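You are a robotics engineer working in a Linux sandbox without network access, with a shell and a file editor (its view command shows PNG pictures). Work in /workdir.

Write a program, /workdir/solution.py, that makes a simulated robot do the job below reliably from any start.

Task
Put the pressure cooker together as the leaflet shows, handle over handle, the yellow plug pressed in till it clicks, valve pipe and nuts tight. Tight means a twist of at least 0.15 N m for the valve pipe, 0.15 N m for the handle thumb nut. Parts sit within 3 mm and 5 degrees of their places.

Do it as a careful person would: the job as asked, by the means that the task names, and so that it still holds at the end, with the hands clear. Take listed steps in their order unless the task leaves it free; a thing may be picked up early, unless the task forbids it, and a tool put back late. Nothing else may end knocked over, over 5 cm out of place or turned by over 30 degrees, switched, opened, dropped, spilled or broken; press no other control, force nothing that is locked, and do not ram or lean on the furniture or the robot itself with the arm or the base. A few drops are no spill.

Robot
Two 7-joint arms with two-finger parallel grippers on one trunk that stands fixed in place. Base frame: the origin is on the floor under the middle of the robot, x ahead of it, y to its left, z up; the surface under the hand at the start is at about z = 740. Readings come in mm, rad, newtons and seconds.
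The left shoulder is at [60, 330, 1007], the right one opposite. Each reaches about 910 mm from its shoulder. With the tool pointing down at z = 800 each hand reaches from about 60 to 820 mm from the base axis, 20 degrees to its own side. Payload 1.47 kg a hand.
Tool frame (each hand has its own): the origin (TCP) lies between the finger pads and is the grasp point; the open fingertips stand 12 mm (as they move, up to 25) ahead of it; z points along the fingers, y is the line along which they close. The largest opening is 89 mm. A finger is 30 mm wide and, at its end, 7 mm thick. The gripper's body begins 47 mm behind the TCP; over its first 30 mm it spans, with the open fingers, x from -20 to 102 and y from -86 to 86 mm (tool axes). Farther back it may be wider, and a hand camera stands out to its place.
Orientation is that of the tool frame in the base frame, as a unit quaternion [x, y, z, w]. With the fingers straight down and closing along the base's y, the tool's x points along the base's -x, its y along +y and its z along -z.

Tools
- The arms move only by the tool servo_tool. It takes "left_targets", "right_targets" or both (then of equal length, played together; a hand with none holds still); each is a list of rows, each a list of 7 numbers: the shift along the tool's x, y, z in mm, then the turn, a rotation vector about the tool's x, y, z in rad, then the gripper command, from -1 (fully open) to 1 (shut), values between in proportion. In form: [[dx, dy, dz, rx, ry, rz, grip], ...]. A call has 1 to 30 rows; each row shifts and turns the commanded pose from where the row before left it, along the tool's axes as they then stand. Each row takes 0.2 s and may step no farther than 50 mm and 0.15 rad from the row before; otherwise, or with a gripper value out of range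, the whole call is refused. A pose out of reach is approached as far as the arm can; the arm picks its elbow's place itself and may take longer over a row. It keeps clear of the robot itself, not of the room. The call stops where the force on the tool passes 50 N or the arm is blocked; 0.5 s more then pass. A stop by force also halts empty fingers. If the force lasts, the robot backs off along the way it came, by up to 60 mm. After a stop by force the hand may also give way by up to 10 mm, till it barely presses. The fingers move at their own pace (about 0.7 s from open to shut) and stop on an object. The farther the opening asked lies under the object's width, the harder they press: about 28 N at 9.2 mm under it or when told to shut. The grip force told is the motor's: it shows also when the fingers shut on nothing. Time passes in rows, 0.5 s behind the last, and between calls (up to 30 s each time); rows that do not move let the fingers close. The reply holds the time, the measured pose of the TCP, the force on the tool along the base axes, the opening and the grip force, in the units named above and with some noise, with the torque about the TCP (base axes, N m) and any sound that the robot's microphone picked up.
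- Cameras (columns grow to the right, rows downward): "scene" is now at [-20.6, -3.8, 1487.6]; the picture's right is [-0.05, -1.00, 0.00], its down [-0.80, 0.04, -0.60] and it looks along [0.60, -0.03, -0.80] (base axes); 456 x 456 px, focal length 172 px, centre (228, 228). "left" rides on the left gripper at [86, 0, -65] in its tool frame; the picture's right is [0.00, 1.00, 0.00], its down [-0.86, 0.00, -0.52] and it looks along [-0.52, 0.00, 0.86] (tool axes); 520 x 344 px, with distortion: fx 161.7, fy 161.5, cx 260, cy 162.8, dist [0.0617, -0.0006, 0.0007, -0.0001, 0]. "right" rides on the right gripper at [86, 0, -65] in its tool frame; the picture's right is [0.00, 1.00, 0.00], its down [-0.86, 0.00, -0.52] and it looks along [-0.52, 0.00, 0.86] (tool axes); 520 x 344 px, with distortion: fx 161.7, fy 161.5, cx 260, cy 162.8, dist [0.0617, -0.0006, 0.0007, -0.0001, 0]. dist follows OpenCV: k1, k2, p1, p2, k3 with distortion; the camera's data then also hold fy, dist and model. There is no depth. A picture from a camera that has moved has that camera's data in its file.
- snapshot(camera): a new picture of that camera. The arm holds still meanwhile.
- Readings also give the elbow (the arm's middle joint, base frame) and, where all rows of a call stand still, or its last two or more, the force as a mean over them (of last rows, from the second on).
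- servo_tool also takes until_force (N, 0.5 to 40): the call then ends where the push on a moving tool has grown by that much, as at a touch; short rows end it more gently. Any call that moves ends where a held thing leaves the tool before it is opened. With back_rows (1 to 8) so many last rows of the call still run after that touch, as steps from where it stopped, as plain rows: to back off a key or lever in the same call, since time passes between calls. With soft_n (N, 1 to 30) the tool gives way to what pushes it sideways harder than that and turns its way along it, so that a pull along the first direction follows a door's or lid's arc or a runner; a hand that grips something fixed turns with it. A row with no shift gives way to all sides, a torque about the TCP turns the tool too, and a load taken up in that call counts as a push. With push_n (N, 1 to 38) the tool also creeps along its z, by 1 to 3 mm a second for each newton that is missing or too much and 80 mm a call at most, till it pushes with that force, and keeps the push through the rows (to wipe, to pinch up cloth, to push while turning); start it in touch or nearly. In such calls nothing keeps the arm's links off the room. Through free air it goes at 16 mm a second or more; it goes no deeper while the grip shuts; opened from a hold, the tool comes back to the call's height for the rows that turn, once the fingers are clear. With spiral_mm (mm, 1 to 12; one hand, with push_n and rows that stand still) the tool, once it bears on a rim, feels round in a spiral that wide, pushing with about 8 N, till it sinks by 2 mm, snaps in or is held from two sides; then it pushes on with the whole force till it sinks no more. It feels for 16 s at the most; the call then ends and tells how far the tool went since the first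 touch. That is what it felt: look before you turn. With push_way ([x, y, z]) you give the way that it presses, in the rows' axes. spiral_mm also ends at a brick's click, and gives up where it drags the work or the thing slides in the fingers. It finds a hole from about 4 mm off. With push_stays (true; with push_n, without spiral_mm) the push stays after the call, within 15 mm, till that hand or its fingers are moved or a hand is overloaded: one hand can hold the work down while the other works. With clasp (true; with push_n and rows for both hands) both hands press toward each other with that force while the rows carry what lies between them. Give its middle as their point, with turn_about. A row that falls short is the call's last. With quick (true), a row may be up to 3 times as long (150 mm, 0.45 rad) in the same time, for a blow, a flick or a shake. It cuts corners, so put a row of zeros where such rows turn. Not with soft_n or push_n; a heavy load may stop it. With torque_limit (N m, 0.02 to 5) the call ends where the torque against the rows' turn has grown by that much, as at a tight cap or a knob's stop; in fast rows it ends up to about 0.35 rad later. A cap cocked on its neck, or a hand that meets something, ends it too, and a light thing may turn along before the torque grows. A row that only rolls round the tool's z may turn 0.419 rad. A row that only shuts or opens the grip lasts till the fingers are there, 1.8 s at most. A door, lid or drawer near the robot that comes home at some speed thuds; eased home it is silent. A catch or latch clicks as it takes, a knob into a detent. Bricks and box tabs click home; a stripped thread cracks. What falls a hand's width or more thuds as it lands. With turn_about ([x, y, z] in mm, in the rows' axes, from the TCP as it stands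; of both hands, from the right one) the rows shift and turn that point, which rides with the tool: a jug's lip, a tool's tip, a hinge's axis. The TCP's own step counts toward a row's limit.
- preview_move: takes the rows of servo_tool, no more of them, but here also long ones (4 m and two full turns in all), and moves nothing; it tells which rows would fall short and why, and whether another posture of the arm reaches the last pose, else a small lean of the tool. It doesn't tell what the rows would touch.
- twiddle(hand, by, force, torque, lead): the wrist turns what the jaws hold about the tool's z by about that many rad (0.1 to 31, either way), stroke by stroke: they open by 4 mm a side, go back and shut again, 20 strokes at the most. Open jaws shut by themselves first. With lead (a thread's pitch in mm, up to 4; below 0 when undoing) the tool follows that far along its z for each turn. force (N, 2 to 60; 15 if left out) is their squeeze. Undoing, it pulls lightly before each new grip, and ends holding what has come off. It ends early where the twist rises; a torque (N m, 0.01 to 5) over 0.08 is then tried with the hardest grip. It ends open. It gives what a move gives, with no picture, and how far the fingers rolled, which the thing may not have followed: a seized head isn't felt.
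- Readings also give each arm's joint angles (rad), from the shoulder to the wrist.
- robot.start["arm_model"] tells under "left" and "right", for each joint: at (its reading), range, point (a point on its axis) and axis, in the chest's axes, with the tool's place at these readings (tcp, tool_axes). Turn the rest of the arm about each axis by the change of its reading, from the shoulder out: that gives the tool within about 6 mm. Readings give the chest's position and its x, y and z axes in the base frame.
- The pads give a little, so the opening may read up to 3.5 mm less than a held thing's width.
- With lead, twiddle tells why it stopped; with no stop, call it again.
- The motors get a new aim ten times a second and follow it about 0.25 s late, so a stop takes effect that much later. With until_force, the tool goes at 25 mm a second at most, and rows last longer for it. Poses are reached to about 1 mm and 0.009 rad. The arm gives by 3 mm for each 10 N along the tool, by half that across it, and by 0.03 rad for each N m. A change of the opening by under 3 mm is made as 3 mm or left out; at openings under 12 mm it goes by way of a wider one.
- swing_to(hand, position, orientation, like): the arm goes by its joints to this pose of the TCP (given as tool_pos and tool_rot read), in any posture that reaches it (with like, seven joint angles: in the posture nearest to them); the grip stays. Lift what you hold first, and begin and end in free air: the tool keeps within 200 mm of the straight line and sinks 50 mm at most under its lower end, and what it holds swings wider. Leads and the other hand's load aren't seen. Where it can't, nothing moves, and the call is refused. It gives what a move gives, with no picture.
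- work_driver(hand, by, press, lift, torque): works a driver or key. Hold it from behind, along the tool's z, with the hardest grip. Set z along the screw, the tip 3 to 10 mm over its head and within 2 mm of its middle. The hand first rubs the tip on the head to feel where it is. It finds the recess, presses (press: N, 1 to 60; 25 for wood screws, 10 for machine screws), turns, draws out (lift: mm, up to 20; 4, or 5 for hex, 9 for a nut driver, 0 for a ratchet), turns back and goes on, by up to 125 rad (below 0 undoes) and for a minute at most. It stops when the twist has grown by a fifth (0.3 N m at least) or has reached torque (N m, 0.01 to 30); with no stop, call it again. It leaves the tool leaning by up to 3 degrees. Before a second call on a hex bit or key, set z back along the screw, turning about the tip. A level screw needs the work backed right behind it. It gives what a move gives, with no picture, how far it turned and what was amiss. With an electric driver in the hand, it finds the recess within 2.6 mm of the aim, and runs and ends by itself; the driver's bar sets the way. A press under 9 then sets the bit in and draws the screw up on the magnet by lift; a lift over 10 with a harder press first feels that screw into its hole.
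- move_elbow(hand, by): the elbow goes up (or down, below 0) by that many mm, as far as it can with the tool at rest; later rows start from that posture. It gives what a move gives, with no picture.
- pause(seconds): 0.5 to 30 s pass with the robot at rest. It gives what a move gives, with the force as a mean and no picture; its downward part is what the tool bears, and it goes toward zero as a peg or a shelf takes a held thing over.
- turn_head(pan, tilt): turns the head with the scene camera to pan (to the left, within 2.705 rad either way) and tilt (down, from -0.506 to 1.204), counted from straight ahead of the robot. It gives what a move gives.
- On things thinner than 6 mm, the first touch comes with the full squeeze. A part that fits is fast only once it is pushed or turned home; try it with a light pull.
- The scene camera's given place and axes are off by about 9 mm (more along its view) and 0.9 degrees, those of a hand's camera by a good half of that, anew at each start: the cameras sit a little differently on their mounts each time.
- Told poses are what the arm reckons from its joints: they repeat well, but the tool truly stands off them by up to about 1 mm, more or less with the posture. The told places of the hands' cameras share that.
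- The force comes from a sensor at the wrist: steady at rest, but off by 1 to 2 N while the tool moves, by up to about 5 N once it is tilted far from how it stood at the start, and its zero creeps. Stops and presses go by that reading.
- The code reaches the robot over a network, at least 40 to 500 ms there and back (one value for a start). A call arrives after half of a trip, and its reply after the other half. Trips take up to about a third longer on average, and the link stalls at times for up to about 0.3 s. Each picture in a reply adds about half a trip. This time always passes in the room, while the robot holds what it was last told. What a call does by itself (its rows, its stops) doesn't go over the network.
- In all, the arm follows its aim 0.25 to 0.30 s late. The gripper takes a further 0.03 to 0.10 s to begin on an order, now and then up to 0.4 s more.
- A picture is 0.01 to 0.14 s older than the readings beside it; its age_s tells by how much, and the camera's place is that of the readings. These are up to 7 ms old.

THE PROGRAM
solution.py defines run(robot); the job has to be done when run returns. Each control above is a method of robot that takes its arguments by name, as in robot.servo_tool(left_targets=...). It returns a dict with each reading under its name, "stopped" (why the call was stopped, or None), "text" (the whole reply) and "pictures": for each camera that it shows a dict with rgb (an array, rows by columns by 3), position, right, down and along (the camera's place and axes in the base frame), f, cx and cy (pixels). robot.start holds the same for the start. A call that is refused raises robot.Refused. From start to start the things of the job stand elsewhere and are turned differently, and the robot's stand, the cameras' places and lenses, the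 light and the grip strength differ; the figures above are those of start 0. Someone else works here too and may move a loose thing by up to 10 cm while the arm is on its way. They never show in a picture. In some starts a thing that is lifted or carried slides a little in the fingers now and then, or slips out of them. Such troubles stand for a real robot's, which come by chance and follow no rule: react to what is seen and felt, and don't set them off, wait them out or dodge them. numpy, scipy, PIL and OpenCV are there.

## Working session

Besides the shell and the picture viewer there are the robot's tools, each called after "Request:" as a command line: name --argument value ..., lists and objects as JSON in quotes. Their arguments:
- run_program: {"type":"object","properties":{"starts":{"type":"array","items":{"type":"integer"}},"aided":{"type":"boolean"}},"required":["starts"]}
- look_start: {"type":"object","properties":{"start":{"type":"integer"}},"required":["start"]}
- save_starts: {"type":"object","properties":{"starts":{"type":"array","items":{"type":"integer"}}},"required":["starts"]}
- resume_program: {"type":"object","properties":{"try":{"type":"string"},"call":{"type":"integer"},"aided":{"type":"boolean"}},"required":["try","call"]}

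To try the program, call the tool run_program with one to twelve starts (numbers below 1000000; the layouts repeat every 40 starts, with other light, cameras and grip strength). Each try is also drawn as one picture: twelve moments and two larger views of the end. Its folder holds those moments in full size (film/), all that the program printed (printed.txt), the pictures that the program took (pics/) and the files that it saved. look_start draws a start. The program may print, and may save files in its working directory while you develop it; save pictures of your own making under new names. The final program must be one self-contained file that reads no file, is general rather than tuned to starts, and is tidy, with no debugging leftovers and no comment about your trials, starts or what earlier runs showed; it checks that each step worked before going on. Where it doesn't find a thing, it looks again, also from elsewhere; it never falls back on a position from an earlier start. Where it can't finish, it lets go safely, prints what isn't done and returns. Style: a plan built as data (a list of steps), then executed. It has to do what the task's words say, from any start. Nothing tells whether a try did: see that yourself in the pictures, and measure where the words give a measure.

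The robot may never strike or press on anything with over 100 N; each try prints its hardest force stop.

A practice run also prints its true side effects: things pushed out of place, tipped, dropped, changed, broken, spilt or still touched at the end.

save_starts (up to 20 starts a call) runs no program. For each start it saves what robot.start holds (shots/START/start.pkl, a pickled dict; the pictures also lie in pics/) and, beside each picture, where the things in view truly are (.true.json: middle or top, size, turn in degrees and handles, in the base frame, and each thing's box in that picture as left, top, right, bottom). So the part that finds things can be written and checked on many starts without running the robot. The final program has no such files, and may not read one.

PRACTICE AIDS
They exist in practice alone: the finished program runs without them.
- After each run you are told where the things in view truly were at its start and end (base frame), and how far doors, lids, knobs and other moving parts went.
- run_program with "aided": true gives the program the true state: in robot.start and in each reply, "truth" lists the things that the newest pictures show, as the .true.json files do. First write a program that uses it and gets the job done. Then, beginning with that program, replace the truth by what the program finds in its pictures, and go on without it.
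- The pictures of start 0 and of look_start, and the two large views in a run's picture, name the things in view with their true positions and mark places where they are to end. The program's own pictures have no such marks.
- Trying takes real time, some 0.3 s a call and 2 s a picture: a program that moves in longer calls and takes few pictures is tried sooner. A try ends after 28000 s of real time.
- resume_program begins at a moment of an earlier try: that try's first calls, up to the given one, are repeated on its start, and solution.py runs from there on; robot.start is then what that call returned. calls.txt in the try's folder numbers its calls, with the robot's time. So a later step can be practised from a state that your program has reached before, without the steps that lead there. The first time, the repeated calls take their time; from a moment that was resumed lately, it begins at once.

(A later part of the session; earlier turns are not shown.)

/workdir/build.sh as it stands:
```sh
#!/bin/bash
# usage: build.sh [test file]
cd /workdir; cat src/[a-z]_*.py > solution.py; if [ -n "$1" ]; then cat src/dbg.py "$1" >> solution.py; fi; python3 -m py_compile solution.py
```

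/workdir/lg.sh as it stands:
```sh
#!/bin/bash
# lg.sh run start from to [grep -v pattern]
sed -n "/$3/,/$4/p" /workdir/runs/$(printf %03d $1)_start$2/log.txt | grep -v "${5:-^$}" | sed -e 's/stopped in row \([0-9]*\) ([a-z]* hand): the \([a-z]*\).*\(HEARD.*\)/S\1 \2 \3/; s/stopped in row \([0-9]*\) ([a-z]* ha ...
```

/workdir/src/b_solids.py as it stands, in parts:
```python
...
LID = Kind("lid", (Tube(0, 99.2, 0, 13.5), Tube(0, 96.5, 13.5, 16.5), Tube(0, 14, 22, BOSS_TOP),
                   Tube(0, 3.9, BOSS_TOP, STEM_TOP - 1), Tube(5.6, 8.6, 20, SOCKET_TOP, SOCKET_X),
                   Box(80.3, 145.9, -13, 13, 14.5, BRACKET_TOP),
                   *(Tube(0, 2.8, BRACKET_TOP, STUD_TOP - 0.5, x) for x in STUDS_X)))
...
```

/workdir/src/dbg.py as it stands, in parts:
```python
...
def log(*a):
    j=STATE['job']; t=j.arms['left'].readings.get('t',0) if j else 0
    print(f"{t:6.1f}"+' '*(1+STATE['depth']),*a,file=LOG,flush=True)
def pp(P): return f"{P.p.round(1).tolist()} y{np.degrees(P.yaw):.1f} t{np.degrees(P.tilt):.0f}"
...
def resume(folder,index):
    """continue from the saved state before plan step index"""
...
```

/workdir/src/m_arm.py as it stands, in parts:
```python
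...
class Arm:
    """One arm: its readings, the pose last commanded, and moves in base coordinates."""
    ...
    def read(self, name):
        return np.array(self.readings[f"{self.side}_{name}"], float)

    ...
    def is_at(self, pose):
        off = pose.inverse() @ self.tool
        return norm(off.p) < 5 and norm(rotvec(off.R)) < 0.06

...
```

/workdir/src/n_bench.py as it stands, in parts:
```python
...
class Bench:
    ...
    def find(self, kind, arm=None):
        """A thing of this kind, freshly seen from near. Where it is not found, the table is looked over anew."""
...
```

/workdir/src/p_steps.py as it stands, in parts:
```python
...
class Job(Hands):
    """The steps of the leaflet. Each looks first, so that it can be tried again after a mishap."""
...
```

```bash
cd /workdir && cat src/p_steps.py; cat dev.py; cat tmp/ed.py; cat tmp/x0.py
```

```text
# ---------------------------------------------------------------- the steps

# Where a part goes: its origin in the frame of what takes it; how high over that it first meets the mark
# (the solids that take it); how far it must then sink to have entered, under what push and with what play.
Seat = namedtuple("Seat", "kind x z mouth entry push play mark", defaults=((),))
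GASKET_SEAT = Seat(GASKET, 0, FLANGE, 6, 0, 3, 2.0)
RIM_SEAT = Seat(LID, 0, LID_SEAT, 12, 9, 5, 2.0)
PLUG_SEAT = Seat(PLUG, SOCKET_X, SOCKET_TOP - 8, 8, 2.5, 7, 0.8, LID.solids[4:5])
WASHER_SEAT = Seat(WASHER, 0, BOSS_TOP, 11.4, 6, 3, 0.55, LID.solids[2:4])
PIPE_SEAT = Seat(PIPE, 0, BOSS_TOP + 3, 8.4, 1.8, 3, 0.7, LID.solids[2:4])
WEIGHT_SEAT = Seat(WEIGHT, 0, BOSS_TOP + 16.7, 15.6, 10, 3, 0.7, (PIPE.body.moved(0, BOSS_TOP + 3),))
HANDLE_SEAT = Seat(HANDLE, 0, BRACKET_TOP, 25, 19, 4, 0.7)
NUT_SEATS = [Seat(NUT, x, BRACKET_TOP + TAB_TOP, 13, 1.2, 2.5, 0.7) for x in STUDS_X]
HANDLE_WAY = rad(120)
STROKE = 4.2
TIGHT = 0.21
# Where the left hand holds the cooker: the fingertips' x and z on the lid, and the lean of the wrist.
BY_BRACKET, BY_HANDLES = (125, 5, rad(20)), (218, -3, rad(35))


class Job(Hands):
    """The steps of the leaflet. Each looks first, so that it can be tried again after a mishap."""

    def __init__(self, robot):
        super().__init__(robot)
        self.begun = []

    def get_bearings(self):
        """Find the things on the table, and gauge the right camera at the gasket."""
        for shift in STATION_SHIFTS:
            self.survey(shift)
            if len(self.all_of(POT, GASKET, LID)) == 3:
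                gasket = self.one(GASKET)
                gasket.pose = Pose(self.gauge(self.arms["right"], gasket.pose.p))
                return
        raise Trouble("pot, lid and gasket were not all found")

    def pot_merit(self, goal):
        """How well both hands can work at the pot and beside it, once it is drawn to goal."""
        start = self.one(POT).pose.p
        room = [separation(POT.solids[:1], goal, tray.kind.solids, tray.pose) for tray in self.all_of(*TRAYS)]
        room += [min(apart(thing.middle, goal.p) - 135, from_path(thing.middle, start, goal.p) - 100)
                 for thing in self.all_of(*SMALL)]
        room += [apart(thing.middle, goal @ (X * 220)) - 110 for thing in self.all_of(HANDLE)]
        room += [self.arms[side].slack(Pose(goal @ vec(x, 0, 240), pointing_down(np.pi)))
                 for side, x in (("left", 0), ("right", STUDS_X[1]))]
        return 100 + min(25, *room) - 0.04 * abs(goal.p[1] + 20)

    def stand_pot(self):
        """Draw the pot to where both hands reach all of it."""
        x = max(540, self.one(TRAYS[0]).pose.p[0] - 105)
        grips = [Grip(Pose((185, 0, 128), pointing_down(yaw)), 60, 27.5) for yaw in (0, np.pi)]
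        grips += [Grip(upright(np.zeros(3), at) @ Pose((87, 0, 127), pointing_down(yaw)), 50, 14.3)
                  for at in degrees(30, 330, 15) for yaw in (np.pi / 2, -np.pi / 2)]
        for _ in range(4):
            pot = self.find(POT)
            goal = best([upright((x, y, TABLE), HANDLE_WAY) for y in range(-160, 141, 10)], self.pot_merit, "no room for the pot")
            if (abs(pot.pose.p[0] - x) < 15 and abs(wrap(goal.yaw - pot.pose.yaw)) < rad(12)
                    and self.pot_merit(pot.pose) > self.pot_merit(goal) - 8):
                return
            self.drag(pot, grips, goal)
        raise Trouble("the pot did not come to its place")

    def lay_gasket(self):
        arm, pot = self.arms["right"], self.find(POT)
        gasket = self.find(GASKET)
        grips = [Grip(upright(gasket.pose.p, at) @ Pose((89.6, 0, 25.3), pointing_down(yaw)), 30, 8.3)
                 for at in degrees(0, 345, 15) for yaw in (np.pi / 2, -np.pi / 2)]
        move = pot.pose.p + Z * FLANGE - gasket.pose.p
        grip = best(grips, lambda grip: min(self.grip_merit(arm, gasket, grip),
                                            2 * self.fitness(arm, grip.pose.shifted(move + Z * 20), grip.opening)),
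                    "there is no room to take the gasket")
        self.pick(arm, gasket, grip)
        self.carry(gasket.pose.shifted(move + Z * 35), pot)
        arm.settle((gasket.pose.shifted(move + Z * 12) @ self.load.held.inverse()))
        arm.touch(-Z * 14, 3)
        self.let_go(arm, 20)
        gasket.pose = Pose(pot.pose.p + Z * FLANGE)
        if not self.inspect(arm, gasket) or apart(gasket.pose.p, pot.pose.p) > 3.2:
            raise Trouble("the gasket does not lie in its place")
        self.fitted.append(GASKET)
        pot.mounted = (GASKET.body.moved(0, FLANGE),)

    def gauge_left(self):
        self.gauge(self.arms["left"], self.one(POT).pose.p + Z * FLANGE)
        self.survey()

    def set_lid(self):
        arm = self.arms["left"]
        pot = self.find(POT, arm)
        lid = self.find(LID, arm)
        seat = pot.pose.shifted(Z * LID_SEAT)
        move = seat @ lid.pose.inverse()
        grips = [Grip(tips_at(lid.pose @ (Z * 23), pointing_down(yaw), 27.9), 50, 27.9) for yaw in degrees(0, 345, 15)]
        grip = best(grips, lambda grip: min(self.grip_merit(arm, lid, grip),
                                            self.grip_merit(arm, lid, grip._replace(pose=move @ grip.pose))),
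                    "there is no room to take the lid")
        self.pick(arm, lid, grip)
        self.carry(seat.shifted(Z * 36), pot)
        self.insert(seat, RIM_SEAT)
        self.let_go(arm, 50)
        self.put(LID, seat)
        self.fitted.append(LID)

    def line_up(self):
        """Turn the lid till its bracket stands over the pot's handle."""
        grips = [Grip(tips_at(vec(122, 0, 10), pointing_down(yaw), 26), 46, 26) for yaw in (0, np.pi)]
        for _ in range(4):
            lid, pot = self.find(LID, self.arms["right"]), self.one(POT)
            pot.pose, score = spot_turn(self.view, pot, pot.pose, self.covers(pot), 0.03)
            pot.pose = fit([self.view], POT.solids[2:], pot.pose, vec(0, 0, 0, 0, 0, 0.1), covers=self.covers(pot))[0]
            if abs(wrap(pot.pose.yaw - lid.pose.yaw)) < rad(2.5):
                return
            self.drag(lid, grips, upright(lid.pose.p, pot.pose.yaw))
        raise Trouble("the lid did not come round")

    def sight(self, arm, seat):
        """Look down on the seat. Returns the pose that the part is to have there."""
        lid = self.one(LID)
        at = vec(np.mean(STUDS_X) if seat is HANDLE_SEAT else seat.x, 0, seat.z + seat.mouth)
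        for _ in range(2):
            view = self.look_across(arm, lid, lid.pose @ at, 135)
            if self.track(view, lid, 10, True):
                pose = lid.pose
                if seat.mark:
                    pose = fit([view], seat.mark, pose, LEVEL, (1.5, 1.2), [(lid.solids, pose)])[0]
                return pose @ Pose((seat.x, 0, seat.z))
            self.find(LID, arm)
        raise Trouble(f"the seat of the {seat.kind.name} does not show")

    def bears(self, seat):
        """Whether the part shows on its seat, once it has been brought there."""
        if seat not in self.begun:
            return False
        lid = self.find(LID, self.arms["right"])
        return coverage(self.view, seat.kind, lid.pose @ Pose((seat.x, 0, seat.z))) > 0.65

    def mount(self, seat):
        self.fitted.append(seat.kind)
        self.one(LID).mounted += tuple(solid.moved(seat.x, seat.z) for solid in seat.kind.solids)

    def place(self, seat, roll=None):
        """Fetch a small part and set it on its seat, at about this roll of the wrist. Returns the arm, still holding it."""
        kind = seat.kind
        p = self.sight(self.arms["right"], seat).p
        self.fetch(kind)
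        arm, held = self.load.arm, self.load.held

        def merit(pose):
            goal = pose @ held.inverse()
            room = self.fitness(arm, goal.shifted(Z * (seat.mouth + 10)), kind.width + 12)
            if goal.R[2, 2] > -0.8:
                return room if room < 0 else room + 1 + np.cos(arm.roll(goal))
            return room if room < 0 else room + 1 + np.cos(goal.yaw if roll is None else arm.roll(goal) - roll)

        pose = best([upright(p, yaw) for yaw in degrees(0, 350, 10)], merit, f"there is no room to set the {kind.name} down")
        self.carry(pose.shifted(Z * (seat.mouth + 14)), self.one(LID))
        self.begun.append(seat)
        self.insert(pose, seat)
        return arm

    def put_on(self, seat):
        if not self.bears(seat):
            self.let_go(self.place(seat), seat.kind.width + 12)
            if not self.bears(seat):
                raise Trouble(f"the {seat.kind.name} is not on its seat")
        self.mount(seat)

    def feel_top(self, pose, kind):
        """Set the shut fingers on top of the part that should be at pose. Returns by how much it stands higher."""
        arm = self.arms["right"]
        top = tips_at(pose @ (Z * kind.height), pointing_down(pose.yaw + np.pi / 2), 0)
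        arm.set_opening(0)
        self.travel(arm, top.shifted(Z * 14))
        arm.settle(arm.aim, 0.6)
        arm.touch(-Z * 18, 4)
        return arm.tool.p[2] - top.p[2]

    def press_home(self, seat):
        """Press the part till it clicks."""
        arm = self.arms["right"]
        proud = self.feel_top(self.sight(arm, seat), seat.kind) - arm.tool.p[2]
        arm.follow([arm.aim] * 12, push_n=37)
        arm.ease()
        proud += arm.tool.p[2]
        self.let_go(arm, 40)
        if abs(proud) > (2.5 if arm.clicks else 1):
            raise Trouble(f"the {seat.kind.name} is not home")

    def hold_handles(self, x, z, lean):
        """Shut the left hand on the lid's bracket or the handles, with the wrist leaning outward."""
        arm = self.arms["left"]
        pose = self.one(LID).pose @ tips_at(vec(x, 0, z), pointing_down(np.pi, -lean), 27)
        arm.set_opening(FULL_OPENING)
        arm.move(pose @ Pose(-Z * 130), pose @ Pose(-Z * 65))
        if arm.touch(pose.p - arm.aim.p, 6, 5):
            raise Trouble("the fingers met something on their way to the handles")
        arm.set_opening(0)
        if abs(arm.opening - 27) > 2.5:
            raise Trouble("the fingers missed the handles")

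    def leave_handles(self):
        arm = self.arms["left"]
        arm.set_opening(60)
        arm.move(arm.aim @ Pose(-Z * 100))
        self.park(arm)

    def take_hold(self, grip, kind):
        """Shut the right hand at grip. Tells whether the part is there."""
        arm = self.arms["right"]
        arm.settle(grip, 0.7)
        arm.set_opening(0)
        return abs(arm.opening - kind.width) < 2.5

    def screw_on(self, seat, push, hold):
        """Set the part on its thread, turn it down, and tighten it while the left hand holds the cooker."""
        arm, kind = self.arms["right"], seat.kind

        def grip_at(p, yaw):
            return tips_at(vec(*p[:2], TABLE + LID_SEAT + seat.z + kind.body.low + 3), pointing_down(yaw), kind.width)

        def first_grip(p):
            return grip_at(p, arm.bearing(p) + np.pi + STROKE / 2)

        def regrip():
            grip = first_grip(self.sight(arm, seat).p)
            arm.set_opening(kind.width + 9)
            self.travel(arm, grip.shifted(Z * 35))
            if self.take_hold(grip, kind):
                return True
            self.let_go(arm, kind.width + 9)
            return False

        if not (seat in self.begun and regrip()):
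            placer = self.place(seat, -STROKE / 2)
            if placer is not arm or arm.tool.R[2, 2] > -0.99:
                self.let_go(placer, kind.width + 12)
                if not regrip():
                    raise Trouble(f"the {kind.name} is not on its thread")
        self.load, axis = None, arm.tool.p
        for _ in range(24):
            down = arm.spin(STROKE / 2 - arm.roll(arm.aim), 0.2, torque_limit=0.08, push_n=push)["stopped"]
            arm.ease()
            arm.set_opening(kind.width + 9)
            if down:
                break
            arm.spin(-STROKE / 2 - arm.roll(arm.aim), 0.4)
            if not self.take_hold(first_grip(axis), kind):
                raise Trouble(f"the {kind.name} is not on its thread")
        arm.move(arm.aim.shifted(Z * 35))
        pose = self.sight(arm, seat)
        self.tighten(grip_at(pose.p, pose.yaw + 0.25), kind, hold)
        if abs(self.feel_top(pose, kind)) > 2.5:
            raise Trouble(f"the {kind.name} is not down on its seat")
        self.let_go(arm, 40)
        self.mount(seat)

    def tighten(self, grip, kind, hold):
        """Turn the part in small steps till the wrist feels that it is tight."""
        arm = self.arms["right"]
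        self.travel(arm, grip.shifted(Z * 35))
        self.hold_handles(*hold)
        for _ in range(4):
            arm.move(grip)
            rest = twist = arm.twist()
            if not self.take_hold(grip, kind):
                raise Trouble(f"the {kind.name} is not on its thread")
            for _ in range(6):
                if twist - rest < TIGHT:
                    arm.spin(0.08, 0.08)
                    twist = arm.read("wrist_torque")[2]
            arm.set_opening(kind.width + 9)
            if twist - rest >= TIGHT:
                self.leave_handles()
                return arm.move(arm.aim.shifted(Z * 35))
        raise Trouble(f"the {kind.name} did not get tight")

    def set_handle(self):
        arm = self.arms["left"]
        if not self.bears(HANDLE_SEAT):
            pose = self.sight(arm, HANDLE_SEAT)
            handle = self.find(HANDLE)
            move = pose @ handle.pose.inverse()
            grips = [Grip(handle.pose @ tips_at(vec(x, 0, 2), pointing_down(yaw), 27.5), 46, 27.5)
                     for x in (122, 145, 168) for yaw in (0, np.pi)]
            grip = best(grips, lambda grip: min(self.grip_merit(arm, handle, grip), self.grip_merit(
                arm, handle, grip._replace(pose=(move @ grip.pose).shifted(Z * 20)))), "there is no room to take the handle")
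            self.pick(arm, handle, grip)
            self.carry(pose.shifted(Z * 42), self.one(LID))
            self.begun.append(HANDLE_SEAT)
            self.insert(pose, HANDLE_SEAT)
            self.let_go(arm, 46)
            if not self.bears(HANDLE_SEAT):
                raise Trouble("the handle is not on its seat")
        self.mount(HANDLE_SEAT)

    def square_handles(self):
        """Squeeze both handles between the fingers, so that one stands right over the other."""
        self.find(LID, self.arms["right"])
        self.park(self.arms["right"])
        self.hold_handles(*BY_HANDLES)
        self.leave_handles()

    def clear_hands(self):
        for arm in self.arms.values():
            self.park(arm)
import glob,pickle,json,sys,os
for f in sorted(glob.glob('/workdir/src/[a-z]_*.py')): exec(compile(open(f).read(),f,'exec'))
from PIL import Image
np.set_printoptions(precision=2,suppress=True,linewidth=160)
def pic(path):
    if path.endswith('.pkl'): return pickle.load(open(path,'rb'))[0]
    d=json.load(open(path[:-4]+'.json')); d={k:(np.array(v) if isinstance(v,list) else v) for k,v in d.items()}
    d['rgb']=np.array(Image.open(path).convert('RGB')); return d
def draw(view,items,centre=None,half=None,size=600,gain=1.0,flip=True):
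    """items: list of (solids,pose[,others]) or arrays of 3D points"""
    P=[]
    for it in items:
        if isinstance(it,np.ndarray): P.append(view.project(it.reshape(-1,3)))
        else:
            pts,_=view.outline(*it); P.append(view.project(it[1]@pts))
    A=np.concatenate(P) if P else np.zeros((0,2))
    if centre is None: c=(np.nanmin(A,0)+np.nanmax(A,0))/2
    else: c=view.project(np.array(centre,float)) if len(centre)==3 else np.array(centre,float)
    if half is None: half=np.nanmax(np.abs(A-c))*1.15+4
    s=size/(2*half)*(-1 if flip else 1)
    M=np.array([[s,0,size/2-s*c[0]],[0,s,size/2-s*c[1]]])
    im=np.clip(255*(np.clip(cv2.warpAffine(view.rgb,M,(size,size),flags=cv2.INTER_CUBIC),0,255)/255)**(1/gain),0,255).astype(np.uint8)
    for k,a in enumerate(P):
        for q in a:
            if np.isfinite(q).all(): cv2.circle(im,tuple(np.round((M[:,:2]@q+M[:,2])*16).astype(int).clip(-99999,99999).tolist()),18,[(0,255,0),(255,0,255),(0,255,255)][k%3],-1,cv2.LINE_AA,4)
    return im
def sheet(ims,cols,out='/workdir/tmp/m.png'):
    h=max(i.shape[0] for i in ims); w=max(i.shape[1] for i in ims)
    W=np.zeros((h*((len(ims)+cols-1)//cols),w*cols,3),np.uint8)
    for i,im in enumerate(ims): W[(i//cols)*h:(i//cols)*h+im.shape[0],(i%cols)*w:(i%cols)*w+im.shape[1]]=im
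    Image.fromarray(W).save(out)
def gfit(pics,model,x0,reaches=(4,3,2,1.5,1.5),prior=None,mount=None,verbose=True):
    """model(x)->list of (solids,pose); mount(x)->6 vector. shapes may depend on x."""
    x=np.array(x0,float)
    for reach in reaches:
        obs=[]
        for p in pics:
            v=View(p,mount(x))
            for k,(solids,pose) in enumerate(model(x)):
                eye=pose.inverse()@v.camera.p
                pts,tg=map(np.concatenate,zip(*[e for s in solids for e in s.edges(eye)]))
                keep=v.shows(pose@pts,[(solids,pose)])
                if keep.sum()<3: continue
                uv,n=v.normals(pose,pts[keep],tg[keep]); off,st=v.snap(uv,n,reach)
                J=[]
                for i in range(len(x)):
                    y=x.copy(); y[i]+=1e-4; s2,p2=model(y)[k]
                    q=np.concatenate([e[0] for s in s2 for e in s.edges(eye)])
                    J.append(((v.project(p2@q[keep],v.told.nudged(mount(y)))-uv)*n).sum(1)/1e-4 if len(q)==len(pts) else np.zeros(len(uv)))
                obs.append((np.array(J).T,off,np.sqrt(st/(st+25))))
        J,off,w=map(np.concatenate,zip(*obs)); ok=np.isfinite(J).all(1); J,off,w=J[ok],off[ok],w[ok]
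        pr=np.array(prior,float)
        r=least_squares(lambda d:np.r_[w*(J@d-off),(x+d-x0)/pr*.3],np.zeros(len(x)),loss='cauchy',f_scale=reach/6)
        x=x+r.x
    if verbose: print('n',len(off),'med',np.median(np.abs(J@r.x-off)).round(2))
    return x

def view(path,mount=np.zeros(6),side=None):
    p=pic(path); return View(p,p.get('mount',mount),p.get('side',side),p.get('opening',88.8))
KINDS={k.name:k for k in (*TRAYS,RESTS,POT,GASKET,LID,HANDLE,*SMALL)}
def vw(run,s,n):
    p,t=pickle.load(open(f'/workdir/runs/{run:03d}_start{s}/v{n:03d}.pkl','rb'))
    v=View(p,p['mount'],p['side'],p['opening']); v.p=p; v.truth=t or []; v.arm_tool=Pose(*p['tool'])
    v.things=[Thing(KINDS[n],Pose(q,R),tuple((Tube if len(s)==5 else Box)(*s) for s in m)) for n,q,R,m in p['things']]
    return v
FULL={'pot':'small pressure cooker pot','gasket':'lid gasket','lid':'small pressure cooker lid','washer':'valve washer','weight':'valve weight','handle':'lid handle','plug':'safety plug','valve pipe':'valve pipe','nut':'handle thumb nut'}
def tr(v,kind): return [t for t in v.truth if t['name']==FULL[kind.name]]
def tpose(v,kind):
    t=tr(v,kind)
    if not t: return None
    t=t[0]; a=rad(t['yaw']); off={'pot':(70.5,65),'lid':(23.5,23.5),'handle':(158,9),'gasket':(0,4)}[kind.name]
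    return upright(vec(*t['centre'])-off[0]*toward(a)-Z*off[1],a)
def pp(P): return f"{P.p.round(1).tolist()} y{np.degrees(P.yaw):.1f} t{np.degrees(P.tilt):.0f}"
class FakeRobot:
    def __init__(s,start): s.start=start
def job_at(run,s,index=None,n=None):
    j=Job(FakeRobot(pickle.load(open(f'/workdir/shots/{s%40}/start.pkl','rb')) if os.path.exists(f'/workdir/shots/{s%40}/start.pkl') else pickle.load(open('/workdir/shots/0/start.pkl','rb'))))
    st=pickle.load(open(f'/workdir/runs/{run:03d}_start{s}/state_{index}.pkl','rb')) if n is None else vw(run,s,n).p
    j.things=[Thing(KINDS[n],Pose(q,R),tuple((Tube if len(s)==5 else Box)(*s) for s in m)) for n,q,R,m in st['things']]
    j.fitted=[KINDS[n] for n in st['fitted']]; return j
def sub(path,a,b,cnt=1):
    path='/workdir/src/'+path; s=open(path).read(); assert a in s,(path,a); open(path,'w').write(s.replace(a,b,cnt))
def between(path,a,b,new):
    path='/workdir/src/'+path; s=open(path).read(); i=s.index(a); j=s.index(b,i) if b else len(s); open(path,'w').write(s[:i]+new+s[j:])
B,C,D,E,A,N,H,P,ZP='b_solids.py c_view.py d_ring.py e_find.py m_arm.py n_bench.py o_hands.py p_steps.py z_plan.py'.split()
```

```bash
cd /workdir && for s in 3 7 22 35; do echo == $s; cat runs/033_start$s/printed.txt; done; ./lg.sh 33 35 "set the plug in" "XXXX" "fit \|coverage" | head -90
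```

```text
== 3
screw the outer thumb nut tight: the nut did not get tight
screw the outer thumb nut tight: the nut did not get tight
screw the outer thumb nut tight: the nut did not get tight
The pressure cooker is put together.
== 7
set the lid on: the lid slipped out of the fingers
screw the valve pipe tight: the right arm did not get through: it fell short
screw the valve pipe tight: the right arm did not get through: stopped in row 4 (right hand): the held thing left the tool; the commanded pose is now the measured one
screw the valve pipe tight: the valve pipe did not go on its seat
screw the outer thumb nut tight: the right arm did not get through: it fell short
screw the outer thumb nut tight: the right arm did not get through: it fell short
screw the outer thumb nut tight: the right arm did not get through: it fell short
screw the outer thumb nut tight: the right arm did not get through: stopped in row 15 (right hand): the held thing left the tool; the commanded pose is now the measured one
Not done: screw the outer thumb nut tight; square handle over handle
== 22
stand the pot within reach: the fingers missed the pot
set the lid on: the lid did not go on its seat
put the lid handle on: the handle did not go on its seat
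The pressure cooker is put together.
== 35
set the plug in its socket: the right arm did not get through: it fell short
set the plug in its socket: the right arm did not get through: it fell short
set the plug in its socket: the right arm did not get through: it fell short
set the plug in its socket: the right arm did not get through: it fell short
Not done: set the plug in its socket; press the plug home; put the washer on; screw the valve pipe tight; turn the lid back over the pot's handle; put the weight on; put the lid handle on; screw the inner thumb nut tight; screw the outer thumb nut tight; square handle over handle
 196.3 ===== set the plug in its socket
 196.3 > bears seat plug
 196.3 < bears False
 196.3 > sight right seat plug
 199.5 look #30 right [508.5,-98.0,951.5] y30.1 t180 w 20.0 | 
 199.5 spot_turn 120 score 0.33
 199.5 < sight [566.3,-63.0,874.6] y120.2 t0
 199.5 > find plug
 204.9 look #31 right [618.9,-370.6,822.4] y0.1 t180 w 20.0 | weight[625,-335,757]y-90t0 plug[549,-320,752]y177t90 pipe[685,-370,759]y-90t0
 204.9 small valve pipe[685.9,-370.2,758.6]t0 washer[691.1,-300.3,753.5]t0 weight[615.9,-329.8,757.9]t90
 210.0 look #32 right [484.2,-319.6,823.2] y0.1 t180 w 20.0 | plug[549,-320,752]y177t90 nut[472,-292,752]y-64t0 nut[510,-395,752]y-90t0
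 210.0 small plug[550.6,-320.2,751.9]t90 nut[511.3,-394.6,752.0]t0
 210.0 < find plug [549.9,-329.9,751.9] y86.8 t90
 210.0 > take right plug [549.9,-329.9,751.9] y86.8 t90 ([551.5,-301.4,770.8] y86.8 t172,31.80,15.80)
 212.0 . right  [ 484.4 -319.6 823.3] F [-0.3 0.2 -0.4] Tz -0.01 w 32.0 
 216.1 look #33 right [551.5,-302.0,802.4] y86.5 t172 w 32.0 | weight[625,-335,757]y-90t0 plug[549,-320,752]y177t90 nut[472,-292,752]y-64t0 nut[510,-395,752]y-90t0
 218.7 . right {uf: 5} [ 551.3 -301.1 773.2] F [-0.1 -0.1 0. ] Tz 0.0 w 32.0 
 221.3 . right {uf: 3} [ 551.5 -301.2 771. ] F [-0.2 -0.1 0.2] Tz 0.01 w 32.0 S4 force
 222.7 . right  [ 551.6 -302.5 771.3] F [0.5 0. 0.8] Tz 0.0 w 15.2 
 222.7 < take [-24.4,0.0,23.0] y-0.9 t98
 229.8 look #34 right [549.9,-72.3,923.3] y29.7 t98 w 15.6 | gasket[540,-20,861]y-89t0 lid[529,0,877]y120t0 plug[566,-63,905]y-166t0
 229.8 > insert [566.3,-63.0,874.6] y30.0 t0 seat plug
 238.5 . right {uf: 7} [549.6 -73. 903.6] F [-0.1 0.1 1.4] Tz -0.08 w 15.6 S12 force
 238.5 < insert 1.60
 239.7 . right  [549.6 -73. 903.5] F [-0.4 0.1 0.4] Tz -0.06 w 27.6 
 240.9 > bears seat plug
 240.9 > find lid right
 246.4 ! find Trouble(the right arm did not get through: it fell short)
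 246.4 ! bears Trouble(the right arm did not get through: it fell short)
 246.4 !!!!! set the plug in its socket Trouble(the right arm did not get through: it fell short)
 246.4 > recover
 246.4 ===== set the plug in its socket
 246.4 > bears seat plug
 246.4 > find lid right
 248.6 ! find Trouble(the right arm did not get through: it fell short)
 248.6 ! bears Trouble(the right arm did not get through: it fell short)
 248.6 !!!!! set the plug in its socket Trouble(the right arm did not get through: it fell short)
 248.6 > recover
 248.6 ===== set the plug in its socket
 248.6 > bears seat plug
 248.6 > find lid right
 250.8 ! find Trouble(the right arm did not get through: it fell short)
 250.8 ! bears Trouble(the right arm did not get through: it fell short)
 250.8 !!!!! set the plug in its socket Trouble(the right arm did not get through: it fell short)
 250.8 > recover
 250.8 ===== set the plug in its socket
 250.8 > bears seat plug
 250.8 > find lid right
 252.9 ! find Trouble(the right arm did not get through: it fell short)
 252.9 ! bears Trouble(the right arm did not get through: it fell short)
 252.9 !!!!! set the plug in its socket Trouble(the right arm did not get through: it fell short)
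 252.9 > recover
 252.9 ===== take the hands away
```

```bash
cd /workdir && head -c 600 runs/033_start35/calls.txt; echo; grep -n "" runs/033_start35/calls.txt | awk 'NR>0' | tail -32 | cut -c1-420
```

```text
1 5.5 s servo_tool
2 5.7 s snapshot
3 11.5 s servo_tool
4 11.7 s snapshot
5 13.8 s servo_tool
6 16.4 s servo_tool
7 16.6 s snapshot
8 23.1 s servo_tool
9 24.2 s servo_tool
10 24.5 s snapshot
11 29.3 s servo_tool
12 29.5 s snapshot
13 32.4 s servo_tool
14 32.7 s snapshot
15 34.6 s servo_tool
16 34.9 s snapshot
17 36.6 s servo_tool
18 36.8 s snapshot
19 39.5 s servo_tool
20 39.8 s snapshot
21 42.0 s servo_tool
22 45.8 s servo_tool
23 50.1 s servo_tool
24 51.9 s servo_tool
25 52.1 s snapshot
26 54.3 s servo_tool
27 55.3 s servo_tool
28 56.5 s servo_tool
29 57.9 s servo_tool
30 63.5 s servo_tool
3
113:113 208.3 s servo_tool
114:114 210.0 s servo_tool
115:115 210.3 s snapshot
116:116 212.0 s servo_tool
117:117 215.2 s servo_tool
118:118 216.1 s servo_tool
119:119 216.4 s snapshot
120:120 218.7 s servo_tool
121:121 219.6 s servo_tool
122:122 221.3 s servo_tool
123:123 222.7 s servo_tool
124:124 224.0 s servo_tool
125:125 228.8 s servo_tool
126:126 229.8 s servo_tool
127:127 230.1 s snapshot
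128:128 231.2 s servo_tool
129:129 232.2 s servo_tool
130:130 233.2 s servo_tool
131:131 234.2 s servo_tool
132:132 235.2 s servo_tool
133:133 238.5 s servo_tool
134:134 239.7 s servo_tool
135:135 240.9 s servo_tool
136:136 244.6 s servo_tool
137:137 246.4 s servo_tool
138:138 247.6 s servo_tool
139:139 248.6 s servo_tool
140:140 249.8 s servo_tool
141:141 250.8 s servo_tool
142:142 251.9 s servo_tool
143:143 252.9 s servo_tool
144:144 255.9 s servo_tool
```

```bash
cd /workdir && ls runs/033_start35 runs/033_start35/film | head -80 | tr '\n' ' '; ls runs | tail -8
```

```text
runs/033_start35: calls.txt film film.png log.txt pics printed.txt solution.py state_0.pkl state_1.pkl state_16.pkl state_2.pkl state_3.pkl state_4.pkl state_5.pkl state_6.pkl v001.pkl v002.pkl v003.pkl v004.pkl v005.pkl v006.pkl v007.pkl v008.pkl v009.pkl v010.pkl v011.pkl v012.pkl v013.pkl v014.pkl v015.pkl v016.pkl v017.pkl v018.pkl v019.pkl v020.pkl v021.pkl v022.pkl v023.pkl v024.pkl v025.pkl v026.pkl v027.pkl v028.pkl v029.pkl v030.pkl v031.pkl v032.pkl v033.pkl v034.pkl  runs/033_start35/film: 00_0s.png 01_17s.png 02_35s.png 03_52s.png 04_69s.png 05_86s.png 06_103s.png 07_126s.png 08_152s.png 09_188s.png 10_223s.png 11_256s.png 032_start5
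032_start7
033_start13
033_start22
033_start3
033_start30
033_start35
033_start7
```

```bash
cd /workdir && cat > tmp/t1.py <<'EOF'
resume('033_start35',6)
_call2=Arm.call
def _v(self,name,**o):
    r=_call2(self,name,**o)
    if name!='pause': log('   call',name,self.side,len(o.get(self.side+'_targets',[])),'aim',pp(self.aim),'tool',pp(self.tool),np.round(self.read('joint angles'),2).tolist(),r['text'][:0] if self.is_at(self.aim) else r['text'][:400])
    return r
Arm.call=_v
def run(robot):
    job=Job(robot); arm=job.arms['right']
    log(np.round(arm.read('joint angles'),2).tolist())
    try: job.find(LID,arm)
    except Trouble as e: log(e)
EOF
./build.sh tmp/t1.py
```

```text
(no output)
```

Request:
resume_program --try "033_start35" --call 135 --aided true

```text
start 35: the program ran to its end; ended at 245 s after 2 calls; force stops 0; side effects: none; picture: runs/034_start35/film.png
truly, at the start (base frame, mm): small pressure cooker pot middle [681.0, -73.0, 805.0], turned 175.0 degrees; lid gasket middle [665.0, -335.0, 756.0], turned -90.0 degrees; small pressure cooker lid middle [694.0, 295.0, 767.0], turned -30.0 degrees; valve washer middle [690.0, -300.0, 753.0], turned -90.0 degrees; valve weight middle [625.0, -335.0, 757.0], turned -90.0 degrees; lid handle middle [499.0, 372.0, 753.0], turned 76.0 degrees; safety plug middle [551.0, -320.0, 752.0], turned -92.0 degrees; valve pipe middle [685.0, -370.0, 759.0], turned -90.0 degrees; handle thumb nut middle [472.0, -292.0, 752.0], turned -64.0 degrees; handle thumb nut middle [510.0, -395.0, 752.0], turned -90.0 degrees; beige tray middle [615.0, -335.0, 746.0], turned -90.0 degrees
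truly, at the end (base frame, mm): small pressure cooker pot middle [504.0, 41.0, 805.0], turned 120.0 degrees; lid gasket middle [540.0, -20.0, 861.0], turned -89.0 degrees; small pressure cooker lid middle [529.0, 0.0, 877.0], turned 120.0 degrees; valve washer middle [690.0, -300.0, 753.0], turned -90.0 degrees; valve weight middle [625.0, -335.0, 757.0], turned -90.0 degrees; lid handle middle [499.0, 372.0, 753.0], turned 76.0 degrees; safety plug middle [565.0, -64.0, 885.0], turned -166.0 degrees; valve pipe middle [685.0, -370.0, 759.0], turned -90.0 degrees; handle thumb nut middle [472.0, -292.0, 752.0], turned -64.0 degrees; handle thumb nut middle [510.0, -395.0, 752.0], turned -90.0 degrees; brown tray middle [611.0, 305.0, 746.0], turned -103.0 degrees; beige tray middle [615.0, -335.0, 746.0], turned -90.0 degrees
```

```bash
cd /workdir && cat runs/034_start35/log.txt
```

```text
 240.9  [2.56, -1.14, -1.94, 2.54, -0.03, -1.32, -1.03]
 240.9  > find lid right
 244.0   . right {} [473.7 -18.7 994.4] F [-0.2  0.3  0. ] Tz -0.01 w 27.6  
 244.0      call servo_tool right 12 aim [456.1, -6.9, 1002.6] y30.2 t180 tool [473.7, -18.7, 994.4] y30.0 t165 [3.06, -0.99, -1.53, 1.44, 1.94, -1.5, -2.26] t: 244.0
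left_tool_pos: [401.0, 449.7, 1018.5]
left_tool_rot: [1.0, 0.0, 0.002, 0.001]
left_force: [-0.2, -0.1, -0.2]
left_wrist_torque: [0.02, -0.04, 0.01]
left_gripper_width: 50.4
left_grip_force: 0.1
left_joint angles: [0.003, -0.415, -0.29, 2.279, -0.119, 1.262, -0.229]
left_elbow: [-12.1, 344.8, 1294.9]
right_tool_pos: [473.7, -18.7, 994.4]
right_tool_rot: [0.957, 0.256, 0.13, -0.033]
right_f
 245.0      call servo_tool right 2 aim [473.7, -18.7, 1054.4] y30.0 t165 tool [474.4, -20.4, 1005.1] y29.9 t164 [3.06, -1.03, -1.46, 1.43, 1.88, -1.56, -2.26] t: 245.0
left_tool_pos: [401.0, 449.6, 1018.4]
left_tool_rot: [1.0, 0.0, 0.001, 0.001]
left_force: [-0.1, 0.1, -0.2]
left_wrist_torque: [-0.01, -0.02, 0.01]
left_gripper_width: 50.4
left_grip_force: 0.1
left_joint angles: [0.003, -0.415, -0.29, 2.281, -0.119, 1.262, -0.229]
left_elbow: [-12.1, 344.8, 1294.9]
right_tool_pos: [474.4, -20.4, 1005.1]
right_tool_rot: [0.957, 0.256, 0.131, -0.037]
right
 245.0  ! find Trouble('the right arm did not get through: it fell short')
 245.0  the right arm did not get through: it fell short
```

```bash
cd /workdir && ./lg.sh 33 7 "set the lid on" "===== turn the lid's" "fit \|coverage\|spot_turn" | cut -c1-190 | head -70
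```

```text
 148.0 ===== set the lid on
 148.0 > find pot left
 158.5 . left  [475.5 -3.8 995.5] F [ 0. 0.1 -0.1] Tz 0.01 w 88.9 
 158.5 look #25 left [475.5,-3.8,995.5] y27.8 t180 w 88.9 | 
 158.5 < find pot [561.6,-18.9,740.0] y118.8 t0
 158.5 > find lid left
 165.0 look #26 left [661.6,350.9,894.0] y-90.0 t180 w 88.9 | 
 165.0 < find lid [717.7,283.1,744.0] y179.1 t0
 165.0 > take left lid [717.7,283.1,744.0] y179.1 t0 ([717.7,283.1,791.6] y30.0 t180,50,27.90)
 167.7 . left  [661.6 350.8 894.1] F [ 0.2 0.1 -0.1] Tz 0.01 w 50.2 
 172.8 look #27 left [717.8,283.9,823.5] y30.1 t180 w 50.2 | lid[694,282,767]y179t0
 175.7 . left {uf: 5} [717.6 283.4 794.6] F [0.3 0.2 0. ] Tz 0.01 w 50.2 
 178.0 . left {uf: 4} [717.4 283.4 791.7] F [ 0.2 0.1 -0.2] Tz 0.01 w 50.2 
 179.5 . left  [717.3 283.4 791.8] F [ 0.1 0.1 -0.2] Tz -0.04 w 27.7 
 179.5 < take [-0.0,0.0,47.8] y-148.8 t180
 181.0 !!!!! set the lid on Trouble(the lid slipped out of the fingers)
 181.0 > recover
 182.2 . left  [717.6 283.2 816.5] F [ 0.2 0.1 -0.2] Tz 0.01 w 35.0 
 183.9 ===== set the lid on
 183.9 > find pot left
 187.0 look #28 left [475.3,-3.8,997.0] y28.5 t180 w 35.0 | 
 187.0 < find pot [561.3,-18.8,740.0] y118.7 t0
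 187.0 > find lid left
 187.0 > survey [0. 0. 0.]
 190.7 look #29 left [560.8,329.2,1028.8] y-0.6 t160 w 35.0 | 
 194.2 . right  [ 559.9 -322.6 1029.3] F [-0.2 -0.2 0. ] Tz 0.04 w 20.1 
 194.2 look #30 right [559.9,-322.6,1029.3] y-0.0 t160 w 20.1 | 
 196.8 . left  [ 400.1 449.8 1021.4] F [0.3 0.2 0. ] Tz 0.01 w 35.0 
 199.6 . right  [ 580.4 -1.8 1058.5] F [-0.4 0.1 0.1] Tz 0.01 w 20.1 
 199.6 look #31 right [580.4,-1.8,1058.5] y-0.1 t160 w 20.1 | 
 199.6 small 
 199.6 small plug[821.7,-196.7,747.9]t90 washer[739.1,-299.4,753.5]t0 nut[533.2,-181.7,748.0]t0
 199.6 small valve pipe[819.4,-195.5,754.6]t0 plug[561.9,-359.3,753.8]t0 washer[738.8,-300.0,753.5]t0 weight[673.6,-335.1,756.2]t0 nut[559.0,-395.7,754.5]t90 nut[533.7,-1
 210.4 . left  [664.2 352.2 891.9] F [-0.1 0.1 -0.3] Tz 0.01 w 35.0 
 210.4 look #32 left [664.2,352.2,891.9] y-91.9 t180 w 35.0 | 
 210.4 < find lid [717.6,282.1,744.0] y178.1 t0
 210.4 > take left lid [717.6,282.1,744.0] y178.1 t0 ([717.6,282.1,791.6] y30.0 t180,50,27.90)
 212.9 . left  [664.4 351.8 892.3] F [ 0. 0.3 -0.1] Tz 0.01 w 50.2 
 218.2 look #33 left [717.6,282.5,824.0] y29.9 t180 w 50.2 | lid[694,282,767]y178t0
 220.9 . left {uf: 5} [717.6 282.8 795.3] F [0.1 0.2 0. ] Tz 0.01 w 50.2 
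 223.2 . left {uf: 4} [717.8 281.7 791.5] F [0. 0.1 0. ] Tz 0.02 w 50.2 
 224.5 . left  [717.8 281.8 791.5] F [0.1 0.5 0. ] Tz 0.03 w 27.7 
 224.5 < take [0.2,0.0,47.5] y-148.2 t180
 229.2 look #34 left [560.4,-20.9,936.0] y-30.0 t180 w 27.7 | gasket[561,-19,861]y-90t0 lid[549,0,912]y118t0
 229.2 > insert [560.0,-20.0,853.3] y118.0 t0 seat lid
 239.3 . left {uf: 5} [560.3 -20.4 900.5] F [ 0.4 0.1 -2.6] Tz 0.04 w 27.7 S14 force
 239.3 < insert -0.30
 240.8 . left  [560.3 -20.4 900.5] F [ 0.1 0.3 -0.2] Tz 0.02 w 50.2 
 242.0 ===== turn the lids bracket over the pots handle
```

```bash
cd /workdir && ./lg.sh 33 7 "===== screw the valve" "===== turn the lid back" "fit \|coverage\|spot_turn\|tl:\|uf: 3\|{} \|\. right \[" | cut -c1-200 | head -100
```

```text
 357.6 ===== screw the valve pipe tight
 357.6 > sight right seat valve pipe
 360.4 look #47 right [503.2,-52.8,970.4] y28.9 t180 w 33.8 | lid[551,-1,877]y119t0 washer[562,-21,891]y-90t0
 360.4 < sight [561.7,-20.5,891.9] y119.1 t0
 360.4 > find valve pipe
 365.6 ! find Trouble(the right arm did not get through: it fell short)
 365.6 !!!!! screw the valve pipe tight Trouble(the right arm did not get through: it fell short)
 365.6 > recover
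 367.4 ===== screw the valve pipe tight
 367.4 > sight right seat valve pipe
 370.3 look #48 right [503.4,-53.4,970.0] y29.2 t180 w 33.8 | lid[551,-1,877]y119t0 washer[562,-21,891]y-90t0 plug[586,-65,884]y-135t0
 370.3 < sight [561.7,-20.5,891.9] y119.1 t0
 370.3 > find valve pipe
 377.4 look #49 right [751.6,-196.7,824.9] y-0.2 t179 w 33.8 | pipe[825,-194,751]y-154t90
 377.4 small valve pipe[824.7,-193.0,750.9]t90
 377.4 < find valve pipe [811.7,-200.4,750.9] y27.8 t90
 377.4 > shift right valve pipe [811.7,-200.4,750.9] y27.8 t90 ([815.8,-198.2,777.6] y27.8 t156,31.80,21.80)
 377.4 > take right valve pipe [811.7,-200.4,750.9] y27.8 t90 ([815.8,-198.2,777.6] y27.8 t156,31.80,21.80)
 383.7 look #50 right [815.5,-198.5,810.7] y27.8 t156 w 30.8 | pipe[825,-194,751]y-154t90
 386.4 . right {uf: 5} [ 815.5 -198.7 780.8] F [-0.3 0. 0.4] Tz 0.01 w 30.8 
 391.3 . right {uf: 3} [ 816. -197.9 774.3] F [-0.4 0.5 0.4] Tz 0.01 w 30.8 
 392.6 < take [-13.8,0.0,19.4] y-179.4 t66
 394.1 > lay_down [681.8,-268.3,754.9] y-2.2 t90
 401.5 . right {uf: 3} [ 687.2 -268.3 778.2] F [-0.4 -0.3 0.4] Tz 0.05 w 22.0 S13 force
 404.0 > find valve pipe
 406.9 look #51 right [629.2,-269.1,824.1] y-0.3 t180 w 31.9 | weight[675,-336,757]y-90t0 pipe[697,-271,755]y-92t90
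 406.9 small valve pipe[697.1,-270.4,754.9]t90 weight[675.3,-334.5,756.2]t0
 406.9 < find valve pipe [682.3,-270.2,754.9] y-1.3 t90
 406.9 > take right valve pipe [682.3,-270.2,754.9] y-1.3 t90 ([704.8,-270.7,770.7] y-1.3 t172,37.80,21.80)
 412.6 look #52 right [704.0,-271.2,802.4] y-1.3 t172 w 38.0 | weight[675,-336,757]y-90t0 pipe[697,-271,755]y-92t90
 416.1 . right {uf: 5} [ 704.5 -271.5 772.8] F [-0.3 -0.3 0.4] Tz 0.0 w 38.0 
 421.1 . right {uf: 3} [ 704.9 -271. 770.2] F [-0.3 0.1 0.6] Tz 0.01 w 38.0 S4 force
 422.4 < take [-20.4,0.0,19.1] y0.3 t98
 426.8 !!!!! screw the valve pipe tight Trouble(the right arm did not get through: S4 held
 426.8 > recover
 429.6 ===== screw the valve pipe tight
 429.6 > sight right seat valve pipe
 432.4 look #53 right [503.9,-53.5,968.8] y28.8 t180 w 12.2 | lid[551,-1,877]y119t0 washer[562,-21,891]y-90t0 plug[586,-65,884]y-135t0
 432.4 < sight [561.8,-20.8,891.9] y119.0 t0
 432.4 > find valve pipe
 432.4 > survey [0. 0. 0.]
 440.3 look #54 left [560.3,329.8,1027.5] y-0.1 t160 w 50.2 | 
 443.8 look #55 right [560.5,-321.6,1028.7] y-0.1 t160 w 12.2 | 
 449.2 look #56 right [579.8,-1.5,1058.1] y0.0 t160 w 12.2 | 
 449.2 small 
 449.2 small plug[710.4,-276.6,751.9]t90 nut[533.1,-181.3,748.0]t0
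 449.2 small plug[712.5,-271.7,751.9]t90 weight[674.5,-334.7,756.2]t0 nut[559.7,-395.6,754.5]t90 nut[534.0,-182.4,748.0]t0
 455.3 look #57 right [645.1,-272.5,822.4] y0.2 t180 w 12.2 | weight[675,-336,757]y-90t0 pipe[717,-273,753]y-36t116
 455.3 small valve pipe[717.7,-272.0,754.9]t90 weight[675.5,-334.5,756.2]t0
 455.3 < find valve pipe [703.2,-272.3,754.9] y0.3 t90
 455.3 > shift right valve pipe [703.2,-272.3,754.9] y0.3 t90 ([702.1,-272.3,768.9] y0.3 t180,31.80,21.80)
 455.3 > take right valve pipe [703.2,-272.3,754.9] y0.3 t90 ([702.1,-272.3,768.9] y0.3 t180,31.80,21.80)
 461.5 look #58 right [701.7,-271.9,800.7] y0.1 t180 w 31.9 | weight[675,-336,757]y-90t0 pipe[717,-273,753]y-36t116
 464.3 . right {uf: 5} [ 702.5 -272.1 771.8] F [-0.1 0.4 0.2] Tz 0.0 w 31.9 
 471.6 . right {uf: 3} [ 702.6 -273.1 769. ] F [-0.2 0.3 0.9] Tz 0.01 w 31.9 S4 force
 473.1 < take [1.4,0.0,14.3] y0.0 t90
 474.6 > lay_down [568.2,-316.2,754.9] y0.3 t90
 481.9 . right {uf: 3} [ 567.5 -315.8 769.2] F [0. 0.4 0.6] Tz 0.01 w 21.7 S13 force
 485.3 > find valve pipe
 487.8 look #59 right [515.3,-317.7,823.6] y-0.1 t180 w 31.5 | pipe[582,-317,753]y-40t116 nut[560,-395,752]y-90t0
 487.8 small valve pipe[583.6,-317.0,754.9]t90 nut[558.9,-395.3,754.5]t90
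 487.8 < find valve pipe [569.2,-317.6,754.9] y2.5 t90
 487.8 > take right valve pipe [569.2,-317.6,754.9] y2.5 t90 ([591.7,-316.6,770.7] y2.5 t172,37.80,21.80)
 492.6 look #60 right [591.8,-315.8,803.1] y2.5 t172 w 37.6 | weight[675,-336,757]y-90t0 pipe[582,-317,753]y-40t116 nut[560,-395,752]y-90t0
 495.4 . right {uf: 5} [ 591.7 -316.2 773.8] F [-0.3 0.3 0.7] Tz 0.02 w 37.6 
 498.2 . right {uf: 3} [ 591.8 -317.2 770.1] F [-0.1 0.5 0.9] Tz 0.01 w 37.6 S4 force
 499.7 < take [-20.6,0.0,19.1] y-0.3 t98
 506.7 look #61 right [547.6,-28.4,937.8] y32.0 t97 w 21.7 | gasket[562,-19,861]y-89t0 lid[551,-1,877]y119t0 washer[562,-21,891]y-90t0 plug[586,-65,884]y-135t0 pipe[563,-
 506.7 > insert [561.8,-20.8,891.9] y30.0 t0 seat valve pipe
 510.2 . right {uf: 3} [548.3 -28.3 926.8] F [0.1 0.4 0.3] Tz -0.02 w 21.7 S5 force
 518.5 . right {uf: 3} [547.8 -28.7 927.6] F [0.3 0.4 0.2] Tz 0.01 w 21.7 S4 force
 526.9 . right {uf: 3} [547.4 -29.4 927.6] F [0.2 0.3 0.1] Tz 0.02 w 21.7 S5 force
 535.1 . right {uf: 3} [547.1 -28.8 927.8] F [0.3 0.5 0.3] Tz -0.01 w 21.7 S4 force
 539.1 . right {uf: 3} [548.8 -29.4 927.1] F [0.2 0.2 0.4] Tz 0.03 w 21.7 S5 force
 547.4 . right {uf: 3} [547.6 -27.9 927. ] F [-0.1 0.3 0.1] Tz -0.01 w 21.7 S4 force
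 551.3 . right {uf: 3} [547.8 -29.5 927.4] F [-0.1 0.4 0. ] Tz 0.0 w 21.7 S4 force
 559.6 . right {uf: 3} [547.3 -28. 927.4] F [0.4 0.6 0. ] Tz -0.01 w 21.7 S5 force
 567.0 . right {uf: 3} [546.8 -28.7 927.6] F [0.3 0.5 0. ] Tz 0.01 w 21.7 S5 force
 575.4 . right {uf: 3} [547.6 -30. 927.7] F [ 0. 0.5 -0.3] Tz -0.02 w 21.7 S5 force
 579.4 . right {uf: 3} [546.6 -29.4 928. ] F [0.3 0.6 0. ] Tz -0.01 w 21.7 S5 force
 587.8 . right {uf: 3} [549.9 -27.9 926.5] F [-0.1 0.4 -0.1] Tz -0.02 w 21.7 S6 force
 596.2 . right {uf: 3} [549.4 -27.8 926.4] F [ 0.1 0.5 -0.1] Tz 0.0 w 21.7 S5 force
 604.5 . right {uf: 3} [548.8 -26.5 926.2] F [-0.2 0.5 0. ] Tz -0.02 w 21.7 S5 force
 608.4 . right {uf: 3} [548.9 -27.5 926.7] F [0.1 0.7 0.4] Tz -0.03 w 21.7 S5 force
 616.6 . right {uf: 3} [547.3 -27.2 927.1] F [-0.3 0.2 -0.5] Tz -0.01 w 21.7 S4 force
 622.7 . right {uf: 3} [546.7 -28.3 927.4] F [ 0. 0.3 -0.1] Tz 0.0 w 21.7 S4 force
 631.2 . right {uf: 3} [549.6 -28.6 926.6] F [-0.8 0.3 -0.1] Tz -0.05 w 21.7 S6 force
 636.1 . right {uf: 3} [549. -30.3 927.2] F [-0.2 0.5 0. ] Tz -0.04 w 21.7 S4 force
 640.1 . right {uf: 3} [547. -29.9 927.5] F [-0.2 0.6 -0.2] Tz -0.05 w 21.7 S5 force
 648.3 . right {uf: 3} [545.9 -28.4 928. ] F [0. 0.7 0.1] Tz -0.08 w 21.7 S4 force
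 653.4 . right {uf: 3} [547. -27.1 927.2] F [0.2 0.5 0.2] Tz -0.02 w 21.7 S5 force
 658.5 . right {uf: 3} [548.3 -30.7 927.3] F [-0.4 0.5 0.1] Tz -0.05 w 21.7 S5 force
 667.1 . right {uf: 3} [548.8 -26.4 926.1] F [-0.4 0.4 0. ] Tz -0.03 w 21.7 S6 force
 668.2 ! insert Trouble(the valve pipe did not go on its seat)
 668.2 !!!!! screw the valve pipe tight Trouble(the valve pipe did not go on its seat)
 668.2 > recover
 670.1 . right {uf: 12} [547.8 -26.2 948.9] F [-0.6 0.2 -0.7] Tz -0.03 w 21.7 
 670.1 > lay_down [569.2,-317.6,754.9] y2.5 t90
 678.6 . right {uf: 3} [ 592.1 -316.6 770.9] F [-0.2 0. 0.7] Tz 0.01 w 21.7 S12 force
 682.9 ===== screw the valve pipe tight
```

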